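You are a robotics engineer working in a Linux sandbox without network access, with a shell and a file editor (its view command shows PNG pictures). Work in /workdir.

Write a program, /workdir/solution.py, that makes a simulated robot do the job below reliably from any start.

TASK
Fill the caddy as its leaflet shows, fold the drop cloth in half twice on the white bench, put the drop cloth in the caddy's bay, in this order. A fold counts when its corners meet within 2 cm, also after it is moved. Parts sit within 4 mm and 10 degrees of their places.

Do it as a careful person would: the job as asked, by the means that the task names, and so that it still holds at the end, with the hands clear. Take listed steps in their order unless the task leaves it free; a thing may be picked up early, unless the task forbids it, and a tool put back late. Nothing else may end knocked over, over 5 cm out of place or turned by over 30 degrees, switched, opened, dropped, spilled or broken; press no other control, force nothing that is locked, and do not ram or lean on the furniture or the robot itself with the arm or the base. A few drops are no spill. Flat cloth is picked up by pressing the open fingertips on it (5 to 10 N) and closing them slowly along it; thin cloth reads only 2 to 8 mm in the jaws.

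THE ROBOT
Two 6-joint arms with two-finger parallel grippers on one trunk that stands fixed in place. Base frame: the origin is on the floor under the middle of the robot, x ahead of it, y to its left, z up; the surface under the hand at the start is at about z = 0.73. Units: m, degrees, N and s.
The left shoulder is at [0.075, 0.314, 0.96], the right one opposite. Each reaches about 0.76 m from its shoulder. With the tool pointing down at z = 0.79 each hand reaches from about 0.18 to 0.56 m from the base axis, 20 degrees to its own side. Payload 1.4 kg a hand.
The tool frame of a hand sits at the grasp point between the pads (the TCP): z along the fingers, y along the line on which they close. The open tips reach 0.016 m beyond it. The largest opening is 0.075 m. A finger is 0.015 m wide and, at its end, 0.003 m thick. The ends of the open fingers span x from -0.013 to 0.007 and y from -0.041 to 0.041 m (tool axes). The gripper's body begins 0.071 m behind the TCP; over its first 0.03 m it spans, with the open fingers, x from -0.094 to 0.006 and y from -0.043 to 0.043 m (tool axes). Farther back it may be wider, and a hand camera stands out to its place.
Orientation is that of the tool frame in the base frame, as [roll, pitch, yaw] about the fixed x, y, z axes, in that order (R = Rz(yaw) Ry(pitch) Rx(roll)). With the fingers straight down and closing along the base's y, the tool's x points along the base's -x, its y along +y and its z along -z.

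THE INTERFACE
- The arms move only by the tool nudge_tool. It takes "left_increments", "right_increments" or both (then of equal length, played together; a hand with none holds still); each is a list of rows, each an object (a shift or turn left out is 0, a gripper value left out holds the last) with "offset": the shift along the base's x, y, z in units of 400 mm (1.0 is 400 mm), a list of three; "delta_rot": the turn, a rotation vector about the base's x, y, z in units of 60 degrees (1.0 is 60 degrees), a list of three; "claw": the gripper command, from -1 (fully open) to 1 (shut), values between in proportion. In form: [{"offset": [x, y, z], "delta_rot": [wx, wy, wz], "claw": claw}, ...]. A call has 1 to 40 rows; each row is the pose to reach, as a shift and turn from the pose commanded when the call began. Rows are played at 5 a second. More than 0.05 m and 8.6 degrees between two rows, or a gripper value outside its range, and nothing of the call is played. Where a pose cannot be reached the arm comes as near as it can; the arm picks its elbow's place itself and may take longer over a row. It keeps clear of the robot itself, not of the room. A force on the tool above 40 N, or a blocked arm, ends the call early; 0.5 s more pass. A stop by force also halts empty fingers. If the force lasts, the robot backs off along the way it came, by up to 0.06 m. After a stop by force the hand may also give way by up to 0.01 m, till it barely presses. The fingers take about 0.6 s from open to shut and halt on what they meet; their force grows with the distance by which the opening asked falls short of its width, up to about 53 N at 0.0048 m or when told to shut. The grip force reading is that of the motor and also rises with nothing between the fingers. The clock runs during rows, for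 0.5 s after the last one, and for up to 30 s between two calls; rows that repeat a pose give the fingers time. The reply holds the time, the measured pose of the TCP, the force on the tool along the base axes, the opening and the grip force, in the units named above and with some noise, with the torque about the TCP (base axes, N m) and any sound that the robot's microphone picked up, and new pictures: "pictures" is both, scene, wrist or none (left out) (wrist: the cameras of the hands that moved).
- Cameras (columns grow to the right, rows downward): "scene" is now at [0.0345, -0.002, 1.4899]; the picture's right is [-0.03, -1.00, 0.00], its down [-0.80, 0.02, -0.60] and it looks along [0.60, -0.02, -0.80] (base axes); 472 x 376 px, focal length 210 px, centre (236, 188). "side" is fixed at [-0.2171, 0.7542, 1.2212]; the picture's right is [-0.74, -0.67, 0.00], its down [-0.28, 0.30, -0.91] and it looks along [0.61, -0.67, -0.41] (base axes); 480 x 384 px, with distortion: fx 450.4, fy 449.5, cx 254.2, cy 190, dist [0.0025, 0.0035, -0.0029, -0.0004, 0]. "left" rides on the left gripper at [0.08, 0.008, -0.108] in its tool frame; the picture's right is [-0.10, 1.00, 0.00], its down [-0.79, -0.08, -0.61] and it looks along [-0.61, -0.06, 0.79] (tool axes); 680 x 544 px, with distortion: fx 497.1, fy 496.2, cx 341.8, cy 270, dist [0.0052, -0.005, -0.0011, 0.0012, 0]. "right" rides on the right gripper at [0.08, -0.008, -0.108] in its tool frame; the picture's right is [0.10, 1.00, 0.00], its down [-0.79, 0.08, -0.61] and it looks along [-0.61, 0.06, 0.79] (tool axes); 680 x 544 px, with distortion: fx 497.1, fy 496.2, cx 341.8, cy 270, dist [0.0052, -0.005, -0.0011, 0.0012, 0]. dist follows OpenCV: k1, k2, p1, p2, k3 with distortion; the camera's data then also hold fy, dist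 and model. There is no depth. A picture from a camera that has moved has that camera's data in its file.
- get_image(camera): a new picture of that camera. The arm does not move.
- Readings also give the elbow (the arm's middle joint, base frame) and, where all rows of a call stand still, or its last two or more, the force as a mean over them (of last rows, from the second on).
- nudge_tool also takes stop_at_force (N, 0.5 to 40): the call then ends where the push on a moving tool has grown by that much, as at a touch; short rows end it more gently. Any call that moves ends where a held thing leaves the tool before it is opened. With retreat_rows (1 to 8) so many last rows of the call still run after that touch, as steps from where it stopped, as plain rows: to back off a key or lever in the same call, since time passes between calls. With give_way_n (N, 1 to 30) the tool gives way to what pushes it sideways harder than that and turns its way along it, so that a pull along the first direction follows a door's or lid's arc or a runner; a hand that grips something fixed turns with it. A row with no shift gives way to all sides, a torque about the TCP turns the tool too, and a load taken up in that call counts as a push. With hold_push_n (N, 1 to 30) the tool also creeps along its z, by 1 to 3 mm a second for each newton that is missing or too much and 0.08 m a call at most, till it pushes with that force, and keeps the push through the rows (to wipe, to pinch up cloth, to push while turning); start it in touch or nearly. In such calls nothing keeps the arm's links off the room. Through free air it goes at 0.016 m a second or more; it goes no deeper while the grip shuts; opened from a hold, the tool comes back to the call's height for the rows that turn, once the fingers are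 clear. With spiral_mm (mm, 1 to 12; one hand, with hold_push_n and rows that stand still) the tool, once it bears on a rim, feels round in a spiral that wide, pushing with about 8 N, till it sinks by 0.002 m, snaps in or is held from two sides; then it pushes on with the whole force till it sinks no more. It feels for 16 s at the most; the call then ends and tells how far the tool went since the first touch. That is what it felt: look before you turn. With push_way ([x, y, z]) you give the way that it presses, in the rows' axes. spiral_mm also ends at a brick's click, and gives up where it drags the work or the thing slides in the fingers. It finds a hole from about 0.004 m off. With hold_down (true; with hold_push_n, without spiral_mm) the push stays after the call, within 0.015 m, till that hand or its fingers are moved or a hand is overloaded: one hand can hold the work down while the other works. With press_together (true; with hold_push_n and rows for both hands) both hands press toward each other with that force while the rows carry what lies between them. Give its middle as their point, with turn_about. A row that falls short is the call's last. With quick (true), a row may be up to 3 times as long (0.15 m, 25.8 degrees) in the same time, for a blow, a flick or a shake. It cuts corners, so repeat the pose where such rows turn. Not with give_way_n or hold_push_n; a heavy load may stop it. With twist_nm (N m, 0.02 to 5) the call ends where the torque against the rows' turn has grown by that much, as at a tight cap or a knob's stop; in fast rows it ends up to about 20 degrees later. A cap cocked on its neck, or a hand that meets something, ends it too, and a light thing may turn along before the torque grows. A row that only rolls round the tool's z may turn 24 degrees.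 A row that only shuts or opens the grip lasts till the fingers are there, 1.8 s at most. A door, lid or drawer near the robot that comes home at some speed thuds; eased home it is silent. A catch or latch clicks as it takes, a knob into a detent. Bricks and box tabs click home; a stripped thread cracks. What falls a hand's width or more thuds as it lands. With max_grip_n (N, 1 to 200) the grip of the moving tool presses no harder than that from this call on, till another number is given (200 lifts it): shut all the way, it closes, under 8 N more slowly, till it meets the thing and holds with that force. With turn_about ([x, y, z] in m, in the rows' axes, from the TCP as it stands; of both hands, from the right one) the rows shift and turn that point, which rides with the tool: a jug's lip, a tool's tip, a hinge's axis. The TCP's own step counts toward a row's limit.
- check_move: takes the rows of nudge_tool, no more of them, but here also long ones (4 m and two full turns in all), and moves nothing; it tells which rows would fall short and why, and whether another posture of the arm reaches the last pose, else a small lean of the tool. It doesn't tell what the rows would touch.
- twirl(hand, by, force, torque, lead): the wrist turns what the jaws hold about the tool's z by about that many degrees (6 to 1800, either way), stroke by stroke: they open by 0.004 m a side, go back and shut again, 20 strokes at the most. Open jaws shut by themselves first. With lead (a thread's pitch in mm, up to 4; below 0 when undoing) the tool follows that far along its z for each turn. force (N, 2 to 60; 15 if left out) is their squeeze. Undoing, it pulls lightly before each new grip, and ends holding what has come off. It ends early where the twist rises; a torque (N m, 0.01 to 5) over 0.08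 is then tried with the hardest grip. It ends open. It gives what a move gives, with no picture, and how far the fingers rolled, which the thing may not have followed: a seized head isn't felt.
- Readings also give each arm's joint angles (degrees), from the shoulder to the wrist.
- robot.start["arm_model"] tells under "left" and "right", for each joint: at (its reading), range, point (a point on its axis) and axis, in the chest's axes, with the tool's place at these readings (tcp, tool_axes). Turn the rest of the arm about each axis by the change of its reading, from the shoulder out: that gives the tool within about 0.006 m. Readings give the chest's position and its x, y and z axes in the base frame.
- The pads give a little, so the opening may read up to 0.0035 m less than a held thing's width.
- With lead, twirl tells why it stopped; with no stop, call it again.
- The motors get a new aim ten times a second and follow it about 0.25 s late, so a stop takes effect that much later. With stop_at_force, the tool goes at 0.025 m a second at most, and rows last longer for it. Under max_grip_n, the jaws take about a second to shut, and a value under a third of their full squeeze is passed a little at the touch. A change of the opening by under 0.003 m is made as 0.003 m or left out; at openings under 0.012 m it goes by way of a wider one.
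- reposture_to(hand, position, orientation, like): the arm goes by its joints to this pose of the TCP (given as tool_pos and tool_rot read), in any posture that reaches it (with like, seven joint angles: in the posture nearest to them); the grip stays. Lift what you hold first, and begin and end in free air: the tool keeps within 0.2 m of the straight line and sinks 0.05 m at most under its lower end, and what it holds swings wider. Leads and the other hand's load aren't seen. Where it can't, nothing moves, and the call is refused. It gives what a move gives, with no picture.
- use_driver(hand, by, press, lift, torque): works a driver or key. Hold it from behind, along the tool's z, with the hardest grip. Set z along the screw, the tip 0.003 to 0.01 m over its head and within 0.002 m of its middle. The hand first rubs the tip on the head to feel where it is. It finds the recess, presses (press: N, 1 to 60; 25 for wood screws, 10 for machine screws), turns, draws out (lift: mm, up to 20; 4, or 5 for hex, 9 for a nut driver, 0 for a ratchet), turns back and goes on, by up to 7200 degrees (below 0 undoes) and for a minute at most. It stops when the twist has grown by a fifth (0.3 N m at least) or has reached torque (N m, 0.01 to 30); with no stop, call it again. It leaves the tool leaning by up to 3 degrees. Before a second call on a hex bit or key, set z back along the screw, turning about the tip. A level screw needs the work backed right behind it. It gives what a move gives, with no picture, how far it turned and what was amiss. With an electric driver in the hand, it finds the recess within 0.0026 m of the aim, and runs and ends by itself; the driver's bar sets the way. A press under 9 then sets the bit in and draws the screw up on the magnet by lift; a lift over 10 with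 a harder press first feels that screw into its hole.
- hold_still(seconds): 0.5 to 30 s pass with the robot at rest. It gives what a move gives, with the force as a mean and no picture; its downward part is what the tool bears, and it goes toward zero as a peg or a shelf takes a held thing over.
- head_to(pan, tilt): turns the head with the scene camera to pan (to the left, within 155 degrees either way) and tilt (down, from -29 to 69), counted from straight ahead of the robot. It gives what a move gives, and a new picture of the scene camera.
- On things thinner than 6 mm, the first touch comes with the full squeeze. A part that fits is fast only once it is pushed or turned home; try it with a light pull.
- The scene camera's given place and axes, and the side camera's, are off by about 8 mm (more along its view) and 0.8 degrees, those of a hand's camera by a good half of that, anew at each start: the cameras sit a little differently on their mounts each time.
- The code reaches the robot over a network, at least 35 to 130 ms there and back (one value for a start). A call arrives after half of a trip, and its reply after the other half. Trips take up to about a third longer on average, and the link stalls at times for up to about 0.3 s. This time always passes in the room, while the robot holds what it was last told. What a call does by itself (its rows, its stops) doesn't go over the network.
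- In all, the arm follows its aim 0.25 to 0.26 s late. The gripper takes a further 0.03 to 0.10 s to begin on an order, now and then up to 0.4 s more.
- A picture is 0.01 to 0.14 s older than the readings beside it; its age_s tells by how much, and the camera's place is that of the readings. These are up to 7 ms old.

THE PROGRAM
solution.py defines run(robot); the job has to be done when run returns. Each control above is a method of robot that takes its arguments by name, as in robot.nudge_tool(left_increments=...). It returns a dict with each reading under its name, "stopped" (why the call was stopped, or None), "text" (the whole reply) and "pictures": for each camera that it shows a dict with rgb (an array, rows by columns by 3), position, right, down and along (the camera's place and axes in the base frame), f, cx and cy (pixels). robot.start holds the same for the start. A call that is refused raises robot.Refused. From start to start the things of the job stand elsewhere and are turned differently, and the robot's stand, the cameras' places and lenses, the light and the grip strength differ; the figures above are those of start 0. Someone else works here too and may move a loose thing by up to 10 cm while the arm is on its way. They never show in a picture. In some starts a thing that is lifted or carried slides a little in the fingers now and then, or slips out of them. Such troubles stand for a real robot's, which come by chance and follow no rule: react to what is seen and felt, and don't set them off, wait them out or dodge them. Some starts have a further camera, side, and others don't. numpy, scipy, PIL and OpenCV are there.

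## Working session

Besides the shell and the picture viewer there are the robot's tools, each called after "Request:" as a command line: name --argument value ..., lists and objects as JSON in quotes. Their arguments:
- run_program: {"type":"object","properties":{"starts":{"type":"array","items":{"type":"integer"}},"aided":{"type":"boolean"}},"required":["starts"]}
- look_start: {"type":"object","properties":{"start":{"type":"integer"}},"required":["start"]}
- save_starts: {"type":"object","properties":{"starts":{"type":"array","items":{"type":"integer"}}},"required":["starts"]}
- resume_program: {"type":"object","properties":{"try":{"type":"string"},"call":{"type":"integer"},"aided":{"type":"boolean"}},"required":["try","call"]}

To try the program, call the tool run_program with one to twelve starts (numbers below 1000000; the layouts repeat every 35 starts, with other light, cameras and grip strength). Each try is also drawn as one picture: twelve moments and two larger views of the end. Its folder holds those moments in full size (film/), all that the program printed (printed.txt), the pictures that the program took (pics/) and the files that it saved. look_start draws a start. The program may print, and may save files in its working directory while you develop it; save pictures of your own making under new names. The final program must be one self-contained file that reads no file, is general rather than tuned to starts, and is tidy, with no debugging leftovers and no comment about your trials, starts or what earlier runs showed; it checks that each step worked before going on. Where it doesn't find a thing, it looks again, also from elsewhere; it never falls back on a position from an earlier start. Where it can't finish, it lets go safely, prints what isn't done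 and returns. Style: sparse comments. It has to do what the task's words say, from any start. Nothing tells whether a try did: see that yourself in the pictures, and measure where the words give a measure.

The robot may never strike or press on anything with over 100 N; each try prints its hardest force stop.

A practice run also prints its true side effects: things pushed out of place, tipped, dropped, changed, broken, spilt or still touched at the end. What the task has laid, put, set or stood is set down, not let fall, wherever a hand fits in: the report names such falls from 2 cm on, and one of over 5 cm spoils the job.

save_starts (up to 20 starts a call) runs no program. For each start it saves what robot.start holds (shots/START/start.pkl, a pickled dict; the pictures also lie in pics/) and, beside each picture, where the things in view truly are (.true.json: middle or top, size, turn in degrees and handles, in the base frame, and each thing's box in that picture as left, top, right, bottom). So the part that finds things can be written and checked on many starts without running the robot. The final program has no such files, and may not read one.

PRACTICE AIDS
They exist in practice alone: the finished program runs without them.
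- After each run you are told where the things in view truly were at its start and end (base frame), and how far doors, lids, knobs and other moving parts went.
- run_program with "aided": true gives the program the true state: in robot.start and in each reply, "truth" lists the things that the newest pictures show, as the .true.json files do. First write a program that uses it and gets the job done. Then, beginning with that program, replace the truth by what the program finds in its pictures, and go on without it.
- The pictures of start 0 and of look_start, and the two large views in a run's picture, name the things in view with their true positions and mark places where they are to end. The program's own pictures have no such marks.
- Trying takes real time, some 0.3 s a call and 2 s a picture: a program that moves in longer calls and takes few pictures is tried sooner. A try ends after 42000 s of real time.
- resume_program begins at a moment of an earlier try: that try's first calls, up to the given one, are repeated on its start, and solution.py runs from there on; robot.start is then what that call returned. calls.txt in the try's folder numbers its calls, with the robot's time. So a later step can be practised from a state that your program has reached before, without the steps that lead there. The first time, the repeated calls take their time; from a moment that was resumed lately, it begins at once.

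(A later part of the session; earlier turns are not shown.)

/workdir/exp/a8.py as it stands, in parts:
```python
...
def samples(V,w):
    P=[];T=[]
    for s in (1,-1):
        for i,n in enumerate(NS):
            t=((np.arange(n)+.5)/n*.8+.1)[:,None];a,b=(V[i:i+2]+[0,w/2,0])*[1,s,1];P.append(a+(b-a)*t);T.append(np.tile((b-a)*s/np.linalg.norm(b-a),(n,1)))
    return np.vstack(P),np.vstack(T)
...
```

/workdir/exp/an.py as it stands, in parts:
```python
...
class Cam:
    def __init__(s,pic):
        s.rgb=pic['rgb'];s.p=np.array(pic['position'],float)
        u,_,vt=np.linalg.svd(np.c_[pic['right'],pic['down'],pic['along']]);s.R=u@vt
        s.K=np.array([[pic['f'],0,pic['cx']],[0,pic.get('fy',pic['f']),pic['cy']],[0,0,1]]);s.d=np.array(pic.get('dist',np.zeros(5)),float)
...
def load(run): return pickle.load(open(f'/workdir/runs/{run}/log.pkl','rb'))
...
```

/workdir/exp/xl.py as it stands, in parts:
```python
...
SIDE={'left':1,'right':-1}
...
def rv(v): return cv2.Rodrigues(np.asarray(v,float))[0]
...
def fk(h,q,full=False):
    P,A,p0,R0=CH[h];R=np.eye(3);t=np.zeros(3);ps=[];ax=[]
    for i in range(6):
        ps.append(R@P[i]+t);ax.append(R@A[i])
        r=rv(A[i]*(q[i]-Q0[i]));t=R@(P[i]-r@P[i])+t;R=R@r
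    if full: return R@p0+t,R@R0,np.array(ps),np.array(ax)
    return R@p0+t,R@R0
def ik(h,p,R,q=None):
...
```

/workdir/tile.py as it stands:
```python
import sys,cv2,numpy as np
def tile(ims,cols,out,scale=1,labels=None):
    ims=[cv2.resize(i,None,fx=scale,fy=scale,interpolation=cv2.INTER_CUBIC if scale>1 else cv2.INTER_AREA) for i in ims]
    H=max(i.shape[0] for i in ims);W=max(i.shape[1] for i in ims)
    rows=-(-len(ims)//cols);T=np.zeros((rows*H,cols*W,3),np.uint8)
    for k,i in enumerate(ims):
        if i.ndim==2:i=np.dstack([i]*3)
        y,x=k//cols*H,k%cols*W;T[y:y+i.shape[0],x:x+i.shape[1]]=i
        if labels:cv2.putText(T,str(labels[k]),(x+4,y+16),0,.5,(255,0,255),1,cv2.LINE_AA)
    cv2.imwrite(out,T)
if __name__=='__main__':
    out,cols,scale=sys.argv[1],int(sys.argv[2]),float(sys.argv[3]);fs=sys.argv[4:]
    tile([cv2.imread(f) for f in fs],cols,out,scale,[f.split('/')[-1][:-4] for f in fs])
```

```bash
cd /workdir && cat > /tmp/t.py <<'E'
import sys;sys.path[:0]=["/workdir","/workdir/exp"]
from an import *
for run in ('004_start1','003_start0'):
  st,log=load(run)
  for h in SIDE:
    rd=lambda l:(np.array(l[h+'_tool_pos']),Rot.from_euler('xyz',l[h+'_tool_rot'],degrees=True).as_matrix())
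    p,R=rd(st);D=[]
    for tag,name,k,r in log:
        if name!='nudge_tool' or h+'_increments' not in k:continue
        row=k[h+'_increments'][-1];p=p+.4*np.array(row.get('offset',[0,0,0]));R=rv(np.radians(60*np.array(row.get('delta_rot',[0,0,0]))))@R
        if 'out of reach' in r['text']: break
        q0=np.radians(np.delete(r[h+'_joint angles'],2));q=ik(h,*rd(r),q0)[0];qc=ik(h,p,R,q0)[0]
        pp,RR,ps,ax=fk(h,q,True);J=np.vstack([np.cross(ax,pp-ps).T,ax.T])
        D.append((J,qc-q,np.r_[r[h+'_contact_force'],r[h+'_wrist_torque']]))
    if len(D)<6:continue
    for nm,f in (('full',lambda J:np.linalg.inv(J.T)),('pinv',lambda J:np.vstack([np.linalg.pinv(J[:3].T),np.linalg.pinv(J[3:].T)]))):
      for sl in (slice(0,3),slice(3,6)):
        A=np.vstack([np.c_[f(J)*l,f(J)][sl] for J,l,F in D]);b=np.concatenate([F[sl] for J,l,F in D])
        x=np.linalg.lstsq(A,b,rcond=None)[0];print(run,h,nm,sl.start,x[:6].round(1),'res %.3f of %.3f'%(np.std(A@x-b),np.std(b)))
E
python /tmp/t.py
```

```text
004_start1 right full 0 [-23.4 -38.1 -34.4  -7.   -6.1 -10.2] res 0.657 of 2.442
004_start1 right full 3 [ 1.1  0.2  0.  -3.1 -0.5 -5.5] res 0.022 of 0.048
004_start1 right pinv 0 [  -3.1  -31.1 -167.4  -57.7  -86.2 -357.1] res 1.049 of 2.442
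004_start1 right pinv 3 [  6.3   0.   -0.7 -14.   -5.6  -6.1] res 0.023 of 0.048
003_start0 left full 0 [-28.6 -39.3 -25.9   4.1  -7.3 -17.6] res 1.686 of 2.964
003_start0 left full 3 [ 0.3 -1.1  0.7 -3.5 -3.6 -2. ] res 0.028 of 0.050
003_start0 left pinv 0 [ -18.2  -26.1 -163.1   -8.5   32.7   -5.8] res 1.831 of 2.964
003_start0 left pinv 3 [ -1.   -0.4   1.  -13.   -5.1  -6.3] res 0.025 of 0.050
003_start0 right full 0 [-28.2 -41.4 -19.7 -10.6  24.2  -2.2] res 1.060 of 3.487
003_start0 right full 3 [ 4.7 -0.3  0.7 -3.  -4.1 -3.2] res 0.030 of 0.066
003_start0 right pinv 0 [ -49.2  -16.6 -202.2  -17.4   -7.3    7.4] res 1.531 of 3.487
003_start0 right pinv 3 [  2.4  -0.8  -3.1 -15.4  -5.1  -7.4] res 0.026 of 0.066
```

```bash
mkdir -p /workdir/src /workdir/dev && cd /workdir && cat > src/a_base.py <<'E'
"""Fill the paint caddy, fold the drop cloth twice and lay it in the caddy's bay."""
import cv2
import numpy as np
from numpy import cos, pi, radians, sin
from numpy.linalg import norm
from scipy import ndimage
from scipy.optimize import least_squares
from scipy.spatial.transform import Rotation

BENCH = 0.73
EAST, NORTH, UP = np.eye(3)
OPEN = 0.075


class Trouble(Exception):
    """A step could not be done."""


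# ---------------------------------------------------------------- geometry

def turn(vector):
    return Rotation.from_rotvec(vector).as_matrix()


def turn_of(matrix):
    return Rotation.from_matrix(matrix).as_rotvec()


def about(axis, angle):
    return turn(np.multiply.outer(angle, axis))


def unit(v):
    return v / np.maximum(norm(v, axis=-1, keepdims=True), 1e-12)


def level(angle):
    """Horizontal unit vectors."""
    return np.stack([cos(angle), sin(angle), np.zeros_like(angle)], -1)


def bearing(v):
    return np.arctan2(v[..., 1], v[..., 0])


def wrap(angle):
    return (angle + pi) % (2 * pi) - pi


def at_height(point, z):
    return np.array([point[0], point[1], z])


def hand_frame(heading, pitch):
    """Fingers down, then leaning forward by pitch towards heading."""
    return about(UP, heading) @ about(NORTH, pi - pitch)


# -------------------------------------------------------------- kinematics

SHOULDER, UPPER_ARM, FOREARM, WRIST = (0.02, 0.96), 0.264, (0.245, 0.06), 0.074
TOOL_OFFSET = np.array([0.044, 0, 0.1663])
TOOL_AT_ZERO = about(NORTH, pi / 2)
JOINT_LOW = radians([-140, -88, -72, -88, -88, -118])
JOINT_HIGH = radians([140, 118, 85, 88, 88, 118])


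def forward(base, q):
    """TCP, tool axes, and a point and axis for each joint."""
    swing = about(UP, q[0])
    upper, fore, wrist = swing @ about(NORTH, np.cumsum(q[1:4]))
    points = np.cumsum([base, swing @ [SHOULDER[0], 0, SHOULDER[1]], upper[:, 2] * UPPER_ARM,
                        fore @ [FOREARM[0], 0, FOREARM[1]], wrist[:, 0] * WRIST, np.zeros(3)], 0)
    R = wrist @ about(UP, q[4]) @ about(EAST, q[5]) @ TOOL_AT_ZERO
    axes = np.array([UP, swing[:, 1], swing[:, 1], swing[:, 1], wrist[:, 2], R[:, 2]])
    return points[5] + R @ TOOL_OFFSET, R, points, axes


def inverse(base, p, R):
    """Joint angles for one or many tool poses; NaN where the arm is too short."""
    centre = p - R @ TOOL_OFFSET - base
    swing = bearing(centre)
    M = about(UP, -swing) @ R @ TOOL_AT_ZERO.T
    dip = np.arctan2(-M[..., 2, 0], M[..., 0, 0])
    r = np.hypot(centre[..., 0], centre[..., 1]) - SHOULDER[0] - WRIST * cos(dip)
    z = centre[..., 2] - SHOULDER[1] + WRIST * sin(dip)
    length = np.hypot(*FOREARM)
    with np.errstate(invalid='ignore'):
        bend = np.arccos((r * r + z * z - UPPER_ARM ** 2 - length ** 2) / (2 * UPPER_ARM * length))
    lift = np.arctan2(r, z) - np.arctan2(length * sin(bend), UPPER_ARM + length * cos(bend))
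    elbow = bend - np.arctan2(*FOREARM)
    return np.stack([swing, lift, elbow, dip - lift - elbow, np.arcsin(np.clip(M[..., 1, 0], -1, 1)),
                     np.arctan2(-M[..., 1, 2], M[..., 1, 1])], -1)
E
cat > src/b_arm.py <<'E'


class Arm:
    """One arm: its calibration, and commands that lead each joint by its friction lag."""

    def __init__(self, name, start):
        self.name = name
        self.side = 1 if name == 'left' else -1
        self.base = np.array([0.06, 0.3 * self.side, 0])
        self.offsets, self.shift = np.zeros(6), np.zeros(3)
        self.read(start)
        self.aim = self.q.copy()
        self.opening = OPEN
        self.lag = np.stack([np.zeros(6), radians([0.25, 1.1, 0.8, 0.6, 0.7, 0.7])], 1)
        self.lag_cov = np.tile(np.diag(radians([0.3, 0.25]) ** 2), (6, 1, 1))
        camera = start['pictures'][name]
        p, R = forward(self.base, self.q)[:2]
        self.eye = R.T @ (camera['position'] - p), R.T @ camera_axes(camera)

    def read(self, reply):
        R = Rotation.from_euler('xyz', reply[self.name + '_tool_rot'], degrees=True).as_matrix()
        q = inverse(self.base, np.array(reply[self.name + '_tool_pos']), R)
        self.q = self.q if np.isnan(q).any() else q
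        self.width = reply[self.name + '_width']
        self.force = np.array(reply[self.name + '_contact_force'])

    def pose(self, q=None):
        p, R = forward(self.base, (self.q if q is None else q) + self.offsets)[:2]
        return p + self.shift, R

    def joints(self, p, R):
        return inverse(self.base, p - self.shift, R) - self.offsets

    def slack(self, p, R):
        """How far the joints stay from their limits, in radians; negative out of reach."""
        q = self.joints(p, R)
        return np.nan_to_num(np.minimum(q - JOINT_LOW, JOINT_HIGH - q).min(-1), nan=-1)

    def line(self, poses, start=None):
        """Joint path along straight lines through the poses."""
        q = self.q if start is None else start
        path, (p0, R0) = [q[None]], self.pose(q)
        for p, R in poses:
            w = turn_of(R @ R0.T)
            t = np.linspace(0, 1, 2 + int(max(norm(p - p0) / 0.01, norm(w) / 0.04)))[1:, None]
            path.append(self.joints(p0 + t * (p - p0), turn(t * w) @ R0))
            p0, R0 = p, R
        path = np.vstack(path)
        if np.isnan(path).any():
            raise Trouble(f'the {self.name} hand cannot reach')
        return path

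    def arc(self, pose, start=None):
        """Joint path that turns all joints evenly."""
        q, goal = self.q if start is None else start, self.joints(*pose)
        if np.isnan(goal).any():
            raise Trouble(f'the {self.name} hand cannot reach')
        return np.linspace(q, goal, 2 + int(np.abs(goal - q).max() / 0.03))

    def effort(self, path):
        """Progress along a joint path, in rows at full speed."""
        poses = [forward(self.base, q)[:2] for q in path]
        return np.cumsum([0] + [max(norm(b[0] - a[0]) / 0.04, norm(turn_of(b[1] @ a[1].T)) / 0.125, 1e-6)
                                for a, b in zip(poses, poses[1:])])

    def lead(self, path):
        """Commands that drag the joints along the path."""
        middle, half = self.lag.T
        aims, aim, q = [], self.aim, self.q
        for goal in path:
            moving = np.abs(goal - q) > 0.08 * half + radians(0.02)
            aim = np.where(moving, goal + middle + half * np.sign(goal - q), aim)
            q = np.where(moving, goal, q)
            aims.append(np.clip(aim, JOINT_LOW, JOINT_HIGH))
        return aims

    def learn(self, before, aims):
        """Update each joint's dead band from the lag that is left after a free move."""
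        middle, half = self.lag.T
        q, way = before, np.zeros(6)
        for aim in aims:
            dragged = np.clip(q, aim - middle - half, aim - middle + half)
            way = np.where(np.abs(dragged - q) > 1e-4, np.sign(dragged - q), way)
            q = dragged
        for j in np.flatnonzero(way):
            h = np.array([1, way[j]])
            travel = min(np.abs(self.q - before).max(), 0.5)
            cov = self.lag_cov[j] + np.diag(radians([0.3, 0.15]) ** 2) * (travel + 0.02)
            gain = cov @ h / (h @ cov @ h + radians(0.15) ** 2)
            self.lag[j] += gain * (self.aim[j] - self.q[j] - h @ self.lag[j])
            self.lag_cov[j] = cov - np.outer(gain, h @ cov)
        self.lag[:, 1] = np.clip(self.lag[:, 1], radians(0.1), radians(2))
        self.lag[:, 0] = np.clip(self.lag[:, 0], *(self.aim - self.q + np.outer([-1.2, 1.2], self.lag[:, 1])))

    def forget_aim(self):
        """The robot has reset its command to about where the arm is."""
        self.aim = self.q.copy()
        self.lag[:, 0] = 0
        self.lag_cov[:] = np.diag(radians([0.6, 0.1]) ** 2)


def camera_axes(picture):
    u, _, vt = np.linalg.svd(np.c_[picture['right'], picture['down'], picture['along']])
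    return u @ vt


class Body:
    """Plays joint paths on the robot."""

    def __init__(self, robot):
        self.robot = robot
        self.left, self.right = self.arms = Arm('left', robot.start), Arm('right', robot.start)
        self.reply = robot.start

    def call(self, control, **arguments):
        self.reply = getattr(self.robot, control)(**arguments)
        for arm in self.arms:
            arm.read(self.reply)
        return self.reply

    def send(self, aims, openings=None, **options):
        """One call through the commanded joint angles; steps that are too long are split."""
        poses = {arm: [forward(arm.base, q)[:2] for q in [arm.aim, *aims[arm]]] for arm in aims}
        count = len(next(iter(aims.values())))
        widths = {arm: np.r_[arm.opening, np.broadcast_to((openings or {}).get(arm, arm.opening), count)] for arm in aims}
        rows = {arm: [] for arm in aims}
        for i in range(count):
            steps = {arm: (way[i + 1][0] - way[i][0], turn_of(way[i + 1][1] @ way[i][1].T)) for arm, way in poses.items()}
            parts = 1 + int(max(max(norm(d) / 0.049, norm(w) / 0.147) for d, w in steps.values()))
            for arm, (d, w) in steps.items():
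                p, R = poses[arm][i]
                rows[arm] += [(p + t * d, turn(t * w) @ R, widths[arm][i + 1]) for t in np.arange(1, parts + 1) / parts]
        origin = {arm: poses[arm][0] for arm in aims}
        total = len(next(iter(rows.values())))
        for first in range(0, total, 40):
            arguments = dict(options)
            if first + 40 < total:
                arguments.pop('pictures', None)
            for arm in aims:
                p0, R0 = origin[arm]
                arguments[arm.name + '_increments'] = [
                    {'offset': ((p - p0) / 0.4).tolist(), 'delta_rot': (turn_of(R @ R0.T) * 3 / pi).tolist(),
                     'claw': float(np.clip(1 - 2 * width / OPEN, -1, 1))} for p, R, width in rows[arm][first:first + 40]]
                origin[arm] = rows[arm][first:first + 40][-1][:2]
            reply = self.call('nudge_tool', **arguments)
            short = [arm for arm in aims if reply['stopped'] or f'{arm.name} hand out of reach' in reply['text']]
            for arm in aims:
                arm.aim, arm.opening = aims[arm][-1], widths[arm][-1]
            for arm in short:
                arm.forget_aim()
            if short:
                return False
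        return True

    def move(self, paths, speed=1.0, openings=None, free=True, rest=0, **options):
        """Run joint paths together, easing in and out. False if the robot stopped short."""
        efforts = {arm: arm.effort(path) for arm, path in paths.items()}
        length = max(effort[-1] for effort in efforts.values()) / speed
        pace = [1.0]
        while sum(pace) < length:
            i = np.arange(len(pace) + 1)
            pace = np.minimum(1, np.minimum(0.5 * (i + 1), 0.25 * 2.0 ** i[::-1]))
        t = np.r_[np.cumsum(pace) / sum(pace), np.ones(rest)]
        before = {arm: arm.q for arm in paths}
        aims = {arm: arm.lead(np.stack([np.interp(t * efforts[arm][-1], efforts[arm], joint) for joint in path.T], 1))
                for arm, path in paths.items()}
        done = self.send(aims, openings, **options)
        if done and free:
            for arm in paths:
                arm.learn(before[arm], aims[arm])
        return done

    def reach(self, goals, within=0.002, tries=3, speed=0.5, **options):
        """Straight to the goal poses, then correct what is left."""
        for _ in range(tries):
            if not self.move({arm: arm.line([pose]) for arm, pose in goals.items()}, speed, **options):
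                return False
            goals = {arm: (p, R) for arm, (p, R) in goals.items()
                     if norm(arm.pose()[0] - p) > within or norm(turn_of(arm.pose()[1] @ R.T)) > 10 * within}
            if not goals:
                break
        return True

    def grip(self, openings, rows=1, **options):
        """Change the openings evenly over some rows while the arms stand still."""
        ramps = {arm: np.linspace(min(arm.opening, arm.width) if width < arm.width else arm.width, width, rows + 1)[1:]
                 for arm, width in openings.items()}
        return self.send({arm: [arm.aim] * rows for arm in openings}, ramps, **options)
E
cat > src/c_view.py <<'E'


# ------------------------------------------------------------------ vision

# Outline of a finger in the hand camera's view: x, y beyond the pad's face, z (tool axes).
FINGER = np.array([[6.6, 23.6, -52], [6.6, 7.55, -13.6], [6.5, 2.7, 14.3], [5.9, 0, 13.7],
                   [-4.4, 0, 13.7], [-17, 0, -0.4], [-56.6, 2.7, -43.9]]) / 1000


def finger_outlines(width):
    return [(FINGER + [0, width / 2, 0]) * [1, side, 1] for side in (1, -1)]


class Edges:
    """Contour samples: points, tangents, and the colour step from left to right of each."""

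    def __init__(self, points, tangents, step):
        self.points = np.reshape(points, (-1, 3))
        self.tangents = np.broadcast_to(tangents, self.points.shape)
        self.steps = np.broadcast_to(np.asarray(step, float), self.points.shape)

    @staticmethod
    def join(parts):
        return Edges(*(np.vstack([getattr(e, name) for e in parts]) for name in ('points', 'tangents', 'steps')))

    @staticmethod
    def line(a, b, count, step):
        a, b = np.array(a, float), np.array(b, float)
        return Edges(a + np.outer((np.arange(count) + 1) / (count + 1), b - a), unit(b - a), step)

    @staticmethod
    def circle(centre, radius, count, step):
        a = np.arange(count) * 2 * pi / count
        return Edges(centre + radius * level(a), level(a + pi / 2), step)

    def moved(self, p, R):
        return Edges(self.points @ R.T + p, self.tangents @ R.T, self.steps)

    def __getitem__(self, index):
        return Edges(self.points[index], self.tangents[index], self.steps[index])


class View:
    """An undistorted picture with the pose of its camera."""

    def __init__(self, picture, arm=None):
        self.focal = np.array([picture['f'], picture.get('fy', picture['f'])])
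        self.centre = np.array([picture['cx'], picture['cy']], float)
        lens = np.vstack([np.c_[np.diag(self.focal), self.centre], [0, 0, 1]])
        rgb = cv2.undistort(np.asarray(picture['rgb']), lens, np.array(picture.get('dist', np.zeros(5)), float))
        self.image = cv2.GaussianBlur(rgb.astype(np.float32), (0, 0), 0.7)
        self.hidden = np.ones(rgb.shape[:2], np.uint8)
        self.hidden[4:-4, 4:-4] = 0
        self.p, self.R = np.array(picture['position'], float), camera_axes(picture)
        self.arm = arm
        if arm:
            self.q, self.width, self.play = arm.q, arm.width, np.zeros(6)
            self.place()

    def tool(self):
        return self.arm.pose(self.q + self.play)

    def place(self):
        p, R = self.tool()
        self.p, self.R = p + R @ self.arm.eye[0], R @ self.arm.eye[1]

    def hide_gripper(self):
        p, R = self.tool()
        self.hidden[430:] = 1
        for outline in finger_outlines(self.width):
            uv = self.project(np.vstack([outline, outline[0] - [0.04, 0, 0]]) @ R.T + p)
            polygon = [uv.round().astype(np.int32)]
            cv2.fillPoly(self.hidden, polygon, 1)
            cv2.polylines(self.hidden, polygon, True, 1, 7)
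        return self

    def project(self, points):
        c = (points - self.p) @ self.R
        return c[..., :2] / np.maximum(c[..., 2:], 1e-3) * self.focal + self.centre

    def ray(self, uv):
        xy = (np.asarray(uv) - self.centre) / self.focal
        return np.concatenate([xy, np.ones_like(xy[..., :1])], -1) @ self.R.T

    def on_plane(self, uv, z):
        ray = self.ray(uv)
        return self.p + ray * (z - self.p[2]) / np.minimum(ray[..., 2:], -1e-3)

    def sample(self, uv, image=None):
        """Picture values at pixel positions, and whether these can be seen."""
        at = np.clip(uv, -9, 9999).astype(np.float32).reshape(-1, uv.shape[-2], 2)
        values = cv2.remap(self.image if image is None else image, at, None, cv2.INTER_LINEAR)
        seen = cv2.remap(self.hidden, at, None, cv2.INTER_NEAREST, borderValue=1) == 0
        return values.reshape(uv.shape[:-1] + values.shape[2:]), seen.reshape(uv.shape[:-1])

    def normals(self, edges):
        uv = self.project(edges.points)
        along = unit(self.project(edges.points + 1e-4 * edges.tangents) - uv)
        return uv, along[:, ::-1] * [-1, 1]

    def match(self, edges, reach):
        """The strongest fitting colour step near each sample: pixel, normal, found, visible."""
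        uv, normal = self.normals(edges)
        s = np.arange(-reach - 1.5, reach + 1.6, 0.5)
        colours, seen = self.sample(uv[:, None] + normal[:, None] * s[:, None])
        profile = np.einsum('nsc,nc->ns', colours, unit(edges.steps))
        slope = (profile[:, 4:] - profile[:, :-4]) * (seen[:, 4:] & seen[:, :-4])
        s = s[2:-2]
        size = norm(edges.steps, axis=1)[:, None]
        peaks = (slope[:, 1:-1] >= slope[:, :-2]) & (slope[:, 1:-1] > slope[:, 2:])
        merit = np.minimum(slope, 0.3 * size) * (1 - 0.5 * (s / s[-1]) ** 2) + 0.05 * slope
        k = 1 + (merit[:, 1:-1] * peaks).argmax(1)
        i = np.arange(len(k))
        a, b, c = slope[i, k - 1], slope[i, k], slope[i, k + 1]
        offset = s[k] + 0.25 * np.clip((a - c) / np.minimum(a - 2 * b + c, -1e-6), -2, 2)
        visible = seen[:, seen.shape[1] // 2]
        found = visible & peaks[i, k - 1] & (b > np.maximum(0.1 * size[:, 0], 2.5)) & seen[i, k] & seen[i, k + 4]
        return uv + normal * offset[:, None], normal, found, visible

    def misfit(self, points, pixels, normal):
        """Distances from matched edges in pixels, and their gradients by the points."""
        c = (points - self.p) @ self.R
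        scaled = normal * self.focal / c[:, 2:]
        gradient = np.c_[scaled, -(scaled * c[:, :2]).sum(1) / c[:, 2]] @ self.R.T
        return ((self.project(points) - pixels) * normal).sum(1), gradient

    def slopes(self, scale):
        small = cv2.resize(self.image, None, fx=1 / scale, fy=1 / scale, interpolation=cv2.INTER_AREA)
        small = cv2.GaussianBlur(small, (0, 0), 0.7)
        hidden = cv2.dilate(cv2.resize(self.hidden, small.shape[1::-1], interpolation=cv2.INTER_NEAREST), np.ones((3, 3)))
        return np.dstack(np.gradient(small, axis=(1, 0))) * (hidden == 0)[..., None]

    def search(self, edges, slopes, reach):
        """Best shift of the contour in the picture, with the number of samples that it explains."""
        scale = self.image.shape[1] / slopes.shape[1]
        r = int(reach / scale)
        uv, normal = self.normals(edges)
        cell = np.round((uv + 0.5) / scale - 0.5).clip(-9999, 9999).astype(int) + r
        padded = np.pad(slopes, ((2 * r, 2 * r), (2 * r, 2 * r), (0, 0)))
        weights = normal[:, :, None] * (edges.steps / (0.2 * (edges.steps ** 2).sum(1, keepdims=True)))[:, None]
        score = np.zeros((2 * r + 1, 2 * r + 1), np.float32)
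        for (x, y), weight in zip(cell, weights.reshape(-1, 6).astype(np.float32)):
            if 0 <= x < slopes.shape[1] + 2 * r and 0 <= y < slopes.shape[0] + 2 * r:
                score += np.clip(padded[y:y + 2 * r + 1, x:x + 2 * r + 1] @ weight, -0.5, 1)
        y, x = np.unravel_index(score.argmax(), score.shape)
        return score[y, x], np.array([x - r, y - r]) * scale


def twist_jacobian(points, gradient, centre):
    """Derivatives by a turn about centre and by a shift of the points."""
    return np.c_[np.cross(points - centre, gradient), gradient]


def robust_step(residual, jacobian, scale, state, spread):
    """One Gauss-Newton step with Cauchy weights and a Gaussian prior round zero."""
    weight = 1 / (1 + (residual / scale) ** 2) / (2 * scale) ** 2
    normal = jacobian.T @ (jacobian * weight[:, None]) + np.diag(1 / spread ** 2)
    return -np.linalg.solve(normal, jacobian.T @ (weight * residual) + state / spread ** 2)


def fit_camera(view, edges, reaches, turn_spread, shift_spread):
    """Move the camera till the edges fit. Gives the numbers of fitting and of visible samples."""
    state, spread = np.zeros(6), np.repeat([turn_spread, shift_spread], 3)
    for reach in reaches:
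        pixels, normal, found, visible = view.match(edges, reach)
        for _ in range(3):
            residual, gradient = view.misfit(edges.points[found], pixels[found], normal[found])
            step = robust_step(residual, -twist_jacobian(edges.points[found], gradient, view.p), reach / 4, state, spread)
            state += step
            view.R, view.p = turn(step[:3]) @ view.R, view.p + step[3:]
    return (np.abs(residual) < 1).sum(), visible.sum()


def calibrate_eye(arm, pictures):
    """Find the hand camera's mount from the outline of the open fingers."""
    view = View(pictures[0])
    view.image = np.sort([View(picture).image for picture in pictures], 0)[-2]
    view.hidden[436:] = 1
    view.p, view.R = arm.eye
    parts = []
    for side, outline in zip((1, -1), finger_outlines(arm.width)):
        parts += [Edges.line(a, b, count, [50 * side] * 3) for a, b, count in zip(outline, outline[1:], (14, 8, 3, 4, 8, 12))]
    fitting, visible = fit_camera(view, Edges.join(parts), (30, 20, 12, 8, 5, 3, 2, 2), 0.007, 0.005)
    if fitting > 0.6 * visible:
        arm.eye = view.p, view.R
    return fitting > 0.6 * visible
E
cat > dev/lib.py <<'E'
import sys,glob,pickle,json,os,time
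sys.path[:0]=['/workdir']
from tile import tile
for _f in sorted(glob.glob('/workdir/src/*.py')): exec(compile(open(_f).read(),_f,'exec'))
np.set_printoptions(precision=4,suppress=True,linewidth=170)
def bgr(a): return np.ascontiguousarray(np.clip(a,0,255).astype(np.uint8)[...,::-1])
def shot(s): return pickle.load(open(f'/workdir/shots/{s}/start.pkl','rb'))
def truth(s): return json.load(open(f'/workdir/shots/{s%35}/pics/000_scene.true.json'))['things']
def dots(v,uv,col=(255,0,255),r=1,k=1):
    for u in np.reshape(uv,(-1,2)):
        if np.abs(u).max()<5000: cv2.circle(v,(int(((u[0]+.5)*k-.5)*16),int(((u[1]+.5)*k-.5)*16)),int(16*r),col,-1,cv2.LINE_AA,4)
def rect(view,o,ex,ey,nx,ny):
    i,j=np.meshgrid(np.arange(nx),np.arange(ny))
    v,s=view.sample(view.project(np.asarray(o)+i[...,None]*np.asarray(ex)+j[...,None]*np.asarray(ey)));return v,s
E
cat > /tmp/t.py <<'E'
exec(open('/workdir/dev/lib.py').read())
for run in (0,1,7):
    st,log=pickle.load(open(f'/workdir/runs/003_start{run}/log.pkl','rb'))
    for h in ('left','right'):
        a=Arm(h,st);print(np.degrees(a.q).round(1),st[h+'_joint angles'],norm(a.pose()[0]-st[h+'_tool_pos']))
        e0=a.eye;ok=calibrate_eye(a,[l[3]['pictures'][h] for l in log[:8]]);print(ok,(a.eye[0]-e0[0])*1e3,np.degrees(turn_of(a.eye[1]@e0[1].T)))
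        a.eye=e0;ok=calibrate_eye(a,[l[3]['pictures'][h] for l in log[8:16]]);print(ok,(a.eye[0]-e0[0])*1e3,np.degrees(turn_of(a.eye[1]@e0[1].T)))
E
python /tmp/t.py
```

```text
[42.8 23.2 -6.9 73.1  0.6 42.2] [-42.8, 23.2, 0.0, 83.2, 73.1, 90.5, -42.2] 1.2412670766236366e-16
True [-2.0882  0.4523  4.1973] [ 0.538   0.6262 -0.5142]
True [-2.0847  0.4266  4.1582] [ 0.5231  0.6309 -0.5194]
[40.3  9.1 -1.6 82.6  0.8 39.5] [40.4, 9.1, 0.0, 88.4, 82.6, 89.3, 39.6] 2.2929868617541516e-16
True [ 4.0761  1.7878 -4.4794] [-0.2032  0.7028 -0.3899]
True [ 4.0888  1.7747 -4.475 ] [-0.2098  0.6972 -0.3869]
[35.  24.5 -8.9 73.6  0.7 34.3] [-35.1, 24.6, 0.0, 81.0, 73.7, 90.6, -34.4] 1.1102230246251565e-16
True [ 4.9095  5.9771 -2.0345] [-0.1074 -0.1536 -0.1102]
True [ 4.9268  5.902  -2.0246] [-0.1198 -0.1604 -0.1383]
[21.1 20.7 -2.9 72.2  0.6 20.5] [21.1, 20.7, 0.0, 87.0, 72.3, 89.4, 20.5] 1.2719202621569003e-16
True [-2.8393  0.7251  3.0383] [-0.0936 -0.2615 -0.1805]
True [-2.8425  0.8036  3.0559] [-0.0684 -0.2579 -0.1632]
[36.9  5.   6.2 79.6  0.5 36.3] [-36.9, 4.9, 0.0, 96.2, 79.6, 90.6, -36.3] 3.554447978966673e-16
True [-0.0364 -3.7299 -9.6254] [-0.0008 -0.2043  0.1223]
True [-0.0426 -3.6877 -9.6174] [ 0.0146 -0.207   0.1317]
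[34.4 21.3 -3.6 72.2  0.7 33.7] [34.4, 21.4, 0.0, 86.4, 72.2, 89.3, 33.7] 1.1102230246251565e-16
True [ 3.6436 -1.1012 -8.5284] [ 0.1543 -0.0845 -0.0021]
True [ 3.6393 -1.091  -8.5335] [ 0.1624 -0.0831 -0.0057]
```

```bash
cd /workdir && cat > src/d_marks.py <<'E'


# --------------------------------------------------- caddy, board and cloth

PAINTS = {'red': (170, 40, 35), 'yellow': (215, 170, 40), 'green': (45, 115, 55),
          'blue': (45, 65, 135), 'white': (225, 220, 200), 'black': (45, 42, 38)}
WHITE, WOOD, BROWN, SHADE, CREAM, STRIPE = np.array(
    [(195, 190, 175), (205, 170, 100), (135, 97, 55), (70, 52, 28), (225, 210, 165), (85, 115, 145)], float)


def box_outline(eye, low, high, step, spacing=0.012):
    """Level edges of the outline of a box, as seen from eye."""
    corners = np.array([[low[0], low[1]], [high[0], low[1]], [high[0], high[1]], [low[0], high[1]]])
    parts = []
    for a, b in zip(corners, np.roll(corners, -1, 0)):
        z = low[2] if (eye[:2] - a) @ [b[1] - a[1], a[0] - b[0]] > 0 else high[2]
        parts.append(Edges.line([*a, z], [*b, z], int(norm(b - a) / spacing), step))
    return parts


class Landmark:
    """Something of known shape that lies flat on the bench at x, y and yaw."""

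    def __init__(self, place):
        self.place = np.array(place, float)
        self.prior = self.place.copy()

    @property
    def frame(self):
        return at_height(self.place, BENCH), about(UP, self.place[2])

    def world(self, local):
        p, R = self.frame
        return np.asarray(local) @ R.T + p

    def local(self, points):
        p, R = self.frame
        return (points - p) @ R

    def edges(self, view):
        return self.shape(self.local(view.p)).moved(*self.frame)


class Caddy(Landmark):
    TOP, RIM, FLOOR = 0.026, 0.036, 0.006
    HOLES = {colour: (-0.076 + 0.052 * (i % 3), -0.107 - 0.052 * (i // 3), 0.026) for i, colour in enumerate(PAINTS)}
    HOLES.update({i: (0.082, -0.095 - 0.038 * i, 0.026) for i in range(3)})

    def shape(self, eye):
        parts = [Edges.circle(hole, 0.0195, 20, WOOD - PAINTS[name]) if name in PAINTS else
                 Edges.circle(hole, 0.007, 8, WOOD - SHADE) for name, hole in self.HOLES.items()]
        block = box_outline(eye, (-0.105, -0.188, 0), (0.105, -0.078, self.TOP), WHITE - 0.85 * WOOD)
        bay = box_outline(eye, (-0.105, -0.078, 0), (0.105, 0.188, self.RIM), WHITE - 0.85 * WOOD)
        return Edges.join(parts + block[:2] + block[3:] + bay[1:])


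class Board(Landmark):
    TOP = 0.012

    def shape(self, eye):
        return Edges.join(box_outline(eye, (-0.075, -0.145, 0), (0.075, 0.145, self.TOP), WHITE - BROWN, 0.008))


def adjust(sightings, arms, landmarks, scale):
    """Fit the arms' calibrations and the landmarks' places to all matched edges together."""
    views = list({id(s[0]): s[0] for s in sightings}.values())
    blocks = [(arm, 'offsets', radians([3] * 6)) for arm in arms] + [(arm, 'shift', [0.012] * 3) for arm in arms]
    blocks += [(mark, 'place', [0.015, 0.015, 0.03]) for mark in landmarks]
    blocks += [(view, 'play', radians([0.15] * 6)) for view in views]
    spread = np.concatenate([block[2] for block in blocks])
    ends = np.cumsum([len(block[2]) for block in blocks])
    at = {(id(owner), name): slice(end - len(size), end) for (owner, name, size), end in zip(blocks, ends)}
    for _ in range(3):
        residuals, jacobians = [], []
        for view, mark, local, pixels, normal in sightings:
            points = mark.world(local)
            residual, gradient = view.misfit(points, pixels, normal)
            _, _, origins, axes = forward(view.arm.base, view.q + view.play + view.arm.offsets)
            by_joint = np.stack([-np.cross(points - view.arm.shift - o, gradient) @ a for o, a in zip(origins, axes)], 1)
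            J = np.zeros((len(points), len(spread)))
            J[:, at[id(view.arm), 'offsets']] = J[:, at[id(view), 'play']] = by_joint
            J[:, at[id(view.arm), 'shift']] = -gradient
            J[:, at[id(mark), 'place']] = twist_jacobian(points, gradient, mark.frame[0])[:, [3, 4, 2]]
            residuals.append(residual)
            jacobians.append(J)
        state = np.concatenate([getattr(owner, name) - (owner.prior if name == 'place' else 0) for owner, name, _ in blocks])
        step = robust_step(np.concatenate(residuals), np.vstack(jacobians), scale, state, spread)
        for owner, name, _ in blocks:
            setattr(owner, name, getattr(owner, name) + step[at[id(owner), name]])
        for view in views:
            view.place()


def lock_on(view, marks, reach):
    """Turn the camera to where the landmarks are in its picture. Gives the number of fitting samples."""
    edges = Edges.join([mark.edges(view) for mark in marks])
    edges = edges[(edges.points - view.p) @ view.R[:, 2] > 0.05]
    slopes, p, R = view.slopes(4), view.p, view.R
    trials = []
    for roll in (0, -0.05, 0.05) if reach > 40 else (0,):
        view.R = R @ about(UP, roll)
        score, shift = view.search(edges, slopes, reach)
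        trials.append((score, view.R @ turn([shift[1] / view.focal[1], -shift[0] / view.focal[0], 0])))
    results = []
    for _, view.R in trials:
        view.p = p
        fitting, visible = fit_camera(view, edges, (14, 10, 7, 5, 3, 2), 0.03, 0.015)
        results.append((fitting, visible, view.p, view.R))
    fitting, visible, view.p, view.R = max(results, key=lambda result: result[0])
    return fitting if fitting > max(0.45 * visible, 40) else 0


def sight(view, marks, reach=2):
    sightings = []
    for mark in marks:
        edges = mark.edges(view)
        pixels, normal, found, _ = view.match(edges, reach)
        found &= norm(edges.points - view.p, axis=1) < 0.6
        if found.sum() > 10:
            sightings.append((view, mark, mark.local(edges.points[found]), pixels[found], normal[found]))
    return sightings
E
cat > dev/t_cal.py <<'E'
exec(open('/workdir/dev/lib.py').read())
def tr(s,name): return [t for t in truth(s) if t['name']==name][0]
def calib(run,every=1,verbose=True):
    st,log=pickle.load(open(f'/workdir/runs/003_start{run}/log.pkl','rb'))
    arms=[Arm(h,st) for h in ('left','right')]
    c=tr(run,'paint caddy');b=tr(run,'brown project board')
    caddy=Caddy([*c['centre'][:2],radians(c['yaw'])]);board=Board([*b['centre'][:2],radians(b['yaw'])])
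    S=[];V=[]
    for a,mark in zip(arms,(board,caddy)):
        calibrate_eye(a,[l[3]['pictures'][a.name] for l in log[:8]]);n=0
        for l in log[:22:every]:
            a.read(l[3]);v=View(l[3]['pictures'][a.name],a).hide_gripper();t=time.time()
            f=lock_on(v,[mark],90 if n<2 else 30);print(f,end=' ')
            if f:
                S+=sight(v,[mark]);n+=1;V.append(v);adjust(S,arms,[caddy,board],1.0)
        print()
    S=[s for v in V for s in sight(v,[board if v.arm is arms[0] else caddy])];adjust(S,arms,[caddy,board],.5)
    for a in arms:print(a.name,np.degrees(a.offsets).round(2),a.shift*1e3,np.degrees(np.std([v.play for v in V if v.arm is a],0)).round(2))
    print([round(float(np.median(abs(v.misfit(m.world(x),px,n)[0]))),2) for v,m,x,px,n in S])
    print(caddy.place-caddy.prior,board.place-board.prior)
    return arms,caddy,board,V
if __name__=='__main__':
  for run in (0,1,7):
    t=time.time();arms,caddy,board,V=calib(run);print(time.time()-t)
    pickle.dump((arms,caddy,board,V),open(f'/workdir/dev/cal{run}.pkl','wb'))
E
python dev/t_cal.py
```

```text
49 67 82 73 62 77 78 0 63 0 65 62 60 45 0 49 58 0 56 79 62 0 
154 142 144 148 134 164 124 137 191 141 154 163 170 132 154 151 132 142 142 109 175 169 
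left [ 0.42 -0.33  0.35 -1.18 -0.82  0.67] [-0.8102 -1.0204  1.7014] [0.12 0.1  0.1  0.11 0.11 0.12]
right [-0.45  0.64  0.35 -4.35  0.97  4.12] [-4.5813 -1.6025  7.5441] [0.12 0.11 0.1  0.09 0.15 0.14]
[0.1, 0.11, 0.6, 0.26, 0.34, 0.34, 0.77, 0.12, 0.17, 0.36, 0.19, 0.13, 0.13, 0.11, 0.26, 0.36, 0.13, 0.36, 0.36, 0.37, 0.41, 0.31, 0.27, 0.47, 0.38, 0.33, 0.48, 0.3, 0.44, 0.47, 0.38, 0.32, 0.35, 0.49, 0.39, 0.36, 0.45, 0.32, 0.3]
[ 0.0072  0.0025 -0.0026] [ 0.0013  0.0016 -0.0048]
4.992592811584473
48 66 63 58 62 83 73 68 45 0 71 53 61 63 57 51 67 63 49 68 57 0 
145 143 114 131 137 106 115 109 168 111 133 89 88 131 142 129 103 123 144 148 152 87 
left [-0.1  -2.25  1.31  0.95  0.92 -0.99] [ 3.743  -2.5186 -5.0394] [0.13 0.09 0.11 0.12 0.16 0.1 ]
right [-0.02 -0.57  1.57 -1.61  1.89  0.6 ] [ 0.0835 -1.4929  2.7497] [0.13 0.09 0.12 0.15 0.19 0.13]
[0.28, 0.14, 0.98, 0.25, 0.2, 0.26, 0.62, 0.19, 0.15, 0.14, 0.45, 0.26, 0.45, 0.62, 0.65, 0.29, 0.26, 0.88, 0.47, 0.25, 0.47, 0.34, 0.74, 0.52, 0.47, 0.48, 0.59, 0.49, 0.42, 0.53, 0.5, 0.34, 0.37, 0.55, 0.44, 0.4, 0.55, 0.7, 0.42, 0.49, 0.46, 0.34]
[-0.0001  0.0023 -0.0029] [-0.0058  0.0039 -0.003 ]
6.080958127975464
48 49 57 70 58 62 70 56 0 0 58 0 0 60 47 0 49 56 0 68 57 0 
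136 155 147 136 164 158 130 116 161 112 140 134 137 122 136 124 157 122 132 137 142 104 
left [ 0.02 -0.41 -0.11  4.1   0.32 -2.25] [ 6.4479  0.1311 -4.9423] [0.06 0.04 0.07 0.11 0.14 0.05]
right [-0.44 -1.12  0.91 -1.76 -1.35  1.26] [-1.1713  2.439   0.5432] [0.1  0.11 0.05 0.13 0.17 0.09]
[0.16, 0.16, 0.15, 0.2, 0.18, 0.15, 0.17, 0.14, 0.1, 0.27, 0.2, 0.29, 0.31, 0.27, 0.11, 0.33, 0.48, 0.34, 0.53, 0.35, 0.39, 0.5, 0.7, 0.47, 0.51, 0.35, 0.4, 0.39, 0.73, 0.33, 0.35, 0.44, 0.61, 0.39, 0.3, 0.29, 0.4]
[ 0.0018 -0.0038  0.0079] [-0.0101 -0.0002  0.0012]
4.728882551193237
```

```bash
cd /workdir && cat > /tmp/t.py <<'E'
exec(open('/workdir/dev/lib.py').read())
ims=[]
for run in (0,7):
    arms,caddy,board,V=pickle.load(open(f'dev/cal{run}.pkl','rb'))
    for a in arms:
        vs=[];ss=[]
        for v in V:
            if v.arm is a:
                im,s=rect(v,[.72,.3,.731],[0,-.001,0],[-.001,0,0],480,540);
                i,j=np.meshgrid(np.arange(480),np.arange(540));d=norm(np.array([.72,.3,.731])+i[...,None]*[0,-.001,0]+j[...,None]*[-.001,0,0]-v.p,axis=-1)
                w=s*d**-8;vs.append(im*w[...,None]);ss.append(w)
        ims.append(bgr(np.sum(vs,0)/(np.sum(ss,0)[...,None]+1e-9)))
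    print([t for t in truth(run) if t['name']=='drop cloth'][0]['own_corners'])
tile(ims,4,'v/a.png',1)
E
python /tmp/t.py
```

```text
[[0.296, 0.226, 0.731], [0.297, -0.068, 0.731], [0.693, -0.066, 0.731], [0.693, 0.225, 0.731]]
[[0.24, 0.199, 0.75], [0.226, -0.092, 0.731], [0.623, -0.109, 0.731], [0.635, 0.181, 0.731]]
```

View /workdir/v/a.png

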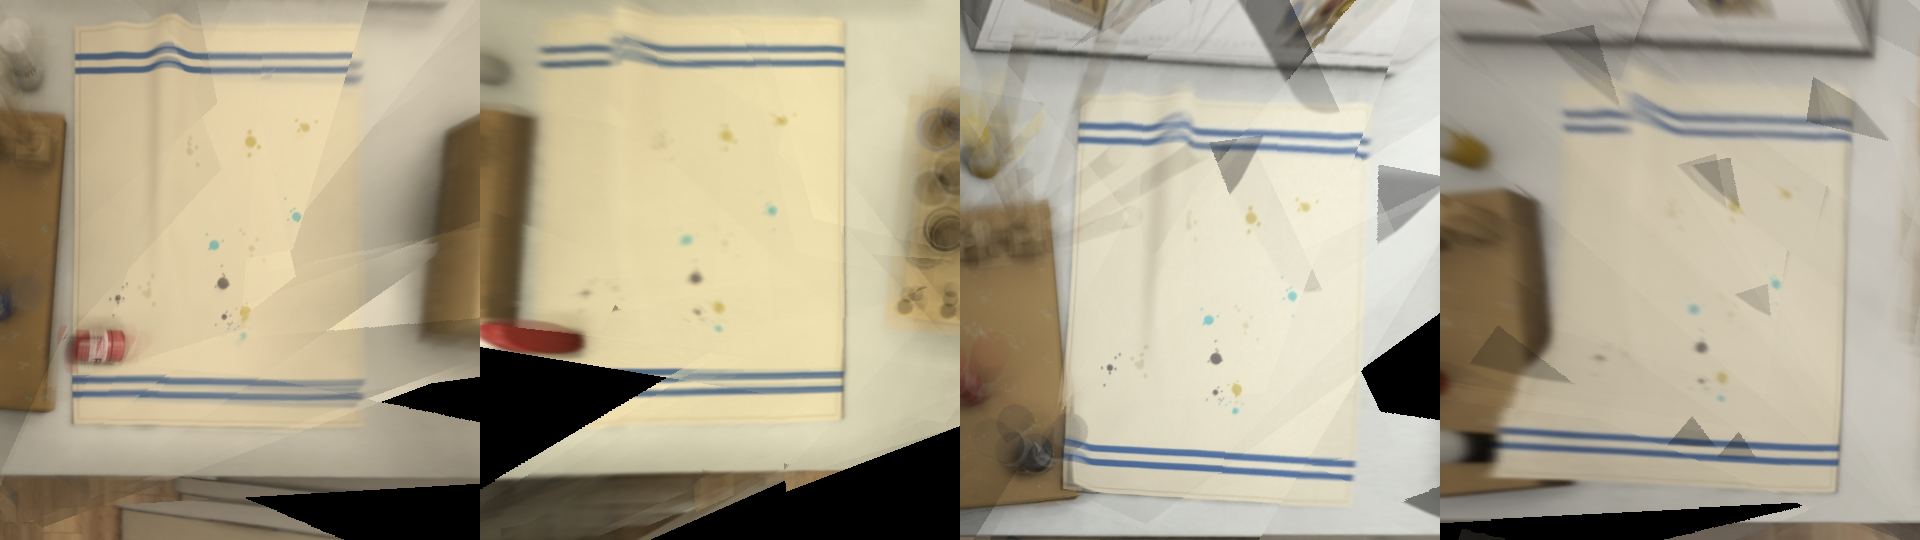

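```bash
cd /workdir && cat > /tmp/t.py <<'E'
exec(open('/workdir/dev/lib.py').read())
from scipy.signal import find_peaks
ims=[]
for run in (0,1,7):
    arms,caddy,board,V=pickle.load(open(f'dev/cal{run}.pkl','rb'))
    oc=np.array([t for t in truth(run) if t['name']=='drop cloth'][0]['own_corners']);ex=unit((oc[3]+oc[2]-oc[0]-oc[1])*[1,1,0]);ey=np.cross(UP,ex);c=at_height(oc.mean(0),.7315)
    print(run,norm(oc-np.roll(oc,1,0),axis=1))
    for v in V:
        for sgn in (-1,1):
            y=.12*v.arm.side;o=c+ey*y+ex*sgn*.13
            if norm(o+ex*sgn*.04-v.p)>.3:continue
            im,s=rect(v,o,ex*sgn*.00025,ey*.001,340,10)
            if not s.all():continue
            p=im.mean(0);g=np.gradient(p[:,0]);k=find_peaks(abs(g),height=3,distance=12)[0]
            e=np.gradient(ndimage.gaussian_filter1d(p[:,2],2));e[:250]=0
            print(v.arm.name,sgn,130+k*.25,130+abs(e).argmax()*.25,p[20].round(),p[k[0]+12].round() if len(k) else '',p[-1].round())
arms,caddy,board,V=pickle.load(open(f'dev/cal0.pkl','rb'))
E
python /tmp/t.py
```

```text
0 [0.397 0.294 0.396 0.291]
1 [0.398 0.295 0.396 0.291]
7 [0.3959 0.292  0.3974 0.2902]
```

```bash
cd /workdir && cat > /tmp/t2.py <<'E'
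exec(open('/workdir/dev/lib.py').read())
# residual per side of the outlines, in mm, against camera elevation
for run in (0,1,7):
    arms,caddy,board,V=pickle.load(open(f'dev/cal{run}.pkl','rb'))
    out={}
    for v in V:
        if v.arm.name!='right':continue
        e=caddy.shape(caddy.local(v.p));rings=e[:144].moved(*caddy.frame)
        fit_camera(v,rings,(3,2,2),.003,.002)
        eye=caddy.local(v.p)
        for nm,parts in (('blk',box_outline(eye,(-0.105,-0.188,0),(0.105,-0.078,caddy.TOP),WHITE-.85*WOOD)),('bay',box_outline(eye,(-0.105,-0.078,0),(0.105,0.188,caddy.RIM),WHITE-.85*WOOD))):
            for i,p in enumerate(parts):
                w=p.moved(*caddy.frame);px,n,f,vis=v.match(w,6);f&=norm(w.points-v.p,axis=1)<.35
                if f.sum()<4:continue
                r,g=v.misfit(w.points[f],px[f],n[f]);o=np.cross(w.tangents[f],UP)
                out.setdefault((nm,i,p.points[0,2]>0),[]).append([np.median(g@UP/(g*o).sum(1)),np.median(-r/(g*o).sum(1))*1e3])
    for k in sorted(out):
        a=np.array(out[k]);print(run,k,len(a),'out %.2f'%np.median(a[:,1]),'fit dz,dout',np.polyfit(a[:,0],a[:,1],1).round(2) if len(a)>3 else '')
E
python /tmp/t2.py
```

```text
0 ('bay', 0, np.True_) 3 out -3.59 fit dz,dout 
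0 ('bay', 1, np.False_) 1 out -2.02 fit dz,dout 
0 ('bay', 1, np.True_) 1 out -2.22 fit dz,dout 
0 ('bay', 3, np.True_) 8 out 0.96 fit dz,dout [0.7  0.32]
0 ('blk', 0, np.False_) 4 out 0.54 fit dz,dout [5.29 2.15]
0 ('blk', 0, np.True_) 15 out -0.14 fit dz,dout [ 0.21 -0.36]
0 ('blk', 1, np.False_) 3 out -2.72 fit dz,dout 
0 ('blk', 1, np.True_) 8 out -1.77 fit dz,dout [-3.54 -0.1 ]
0 ('blk', 2, np.False_) 4 out 1.58 fit dz,dout [16.44 11.1 ]
0 ('blk', 2, np.True_) 4 out 1.93 fit dz,dout [2.24 1.02]
0 ('blk', 3, np.True_) 14 out -0.36 fit dz,dout [-0.42 -0.03]
1 ('bay', 0, np.False_) 9 out 1.18 fit dz,dout [-2.52 -1.03]
1 ('bay', 1, np.False_) 1 out 0.08 fit dz,dout 
1 ('bay', 1, np.True_) 12 out -0.07 fit dz,dout [-0.05  0.  ]
1 ('bay', 3, np.False_) 2 out 0.24 fit dz,dout 
1 ('bay', 3, np.True_) 8 out 0.38 fit dz,dout [-4.    1.22]
1 ('blk', 0, np.False_) 12 out 0.00 fit dz,dout [6.22 1.63]
1 ('blk', 0, np.True_) 2 out 0.62 fit dz,dout 
1 ('blk', 1, np.True_) 13 out -2.23 fit dz,dout [-1.93 -0.21]
1 ('blk', 2, np.True_) 15 out 2.87 fit dz,dout [1.2  1.99]
1 ('blk', 3, np.True_) 7 out 0.11 fit dz,dout [-1.02  1.15]
7 ('bay', 0, np.False_) 5 out -1.70 fit dz,dout [7.86 5.33]
7 ('bay', 1, np.False_) 4 out -0.13 fit dz,dout [3.   0.27]
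7 ('bay', 1, np.True_) 9 out -0.99 fit dz,dout [-1.49 -0.31]
7 ('bay', 3, np.False_) 1 out 1.81 fit dz,dout 
7 ('bay', 3, np.True_) 7 out 0.66 fit dz,dout [ 7.61 -4.77]
7 ('blk', 0, np.False_) 11 out -1.33 fit dz,dout [9.29 2.03]
7 ('blk', 0, np.True_) 6 out 2.03 fit dz,dout [-19.88   2.89]
7 ('blk', 1, np.False_) 1 out 0.25 fit dz,dout 
7 ('blk', 1, np.True_) 4 out -1.95 fit dz,dout [-0.22 -1.82]
7 ('blk', 2, np.True_) 5 out 3.35 fit dz,dout [0.94 2.55]
7 ('blk', 3, np.True_) 13 out -0.22 fit dz,dout [-0.82  0.44]
```

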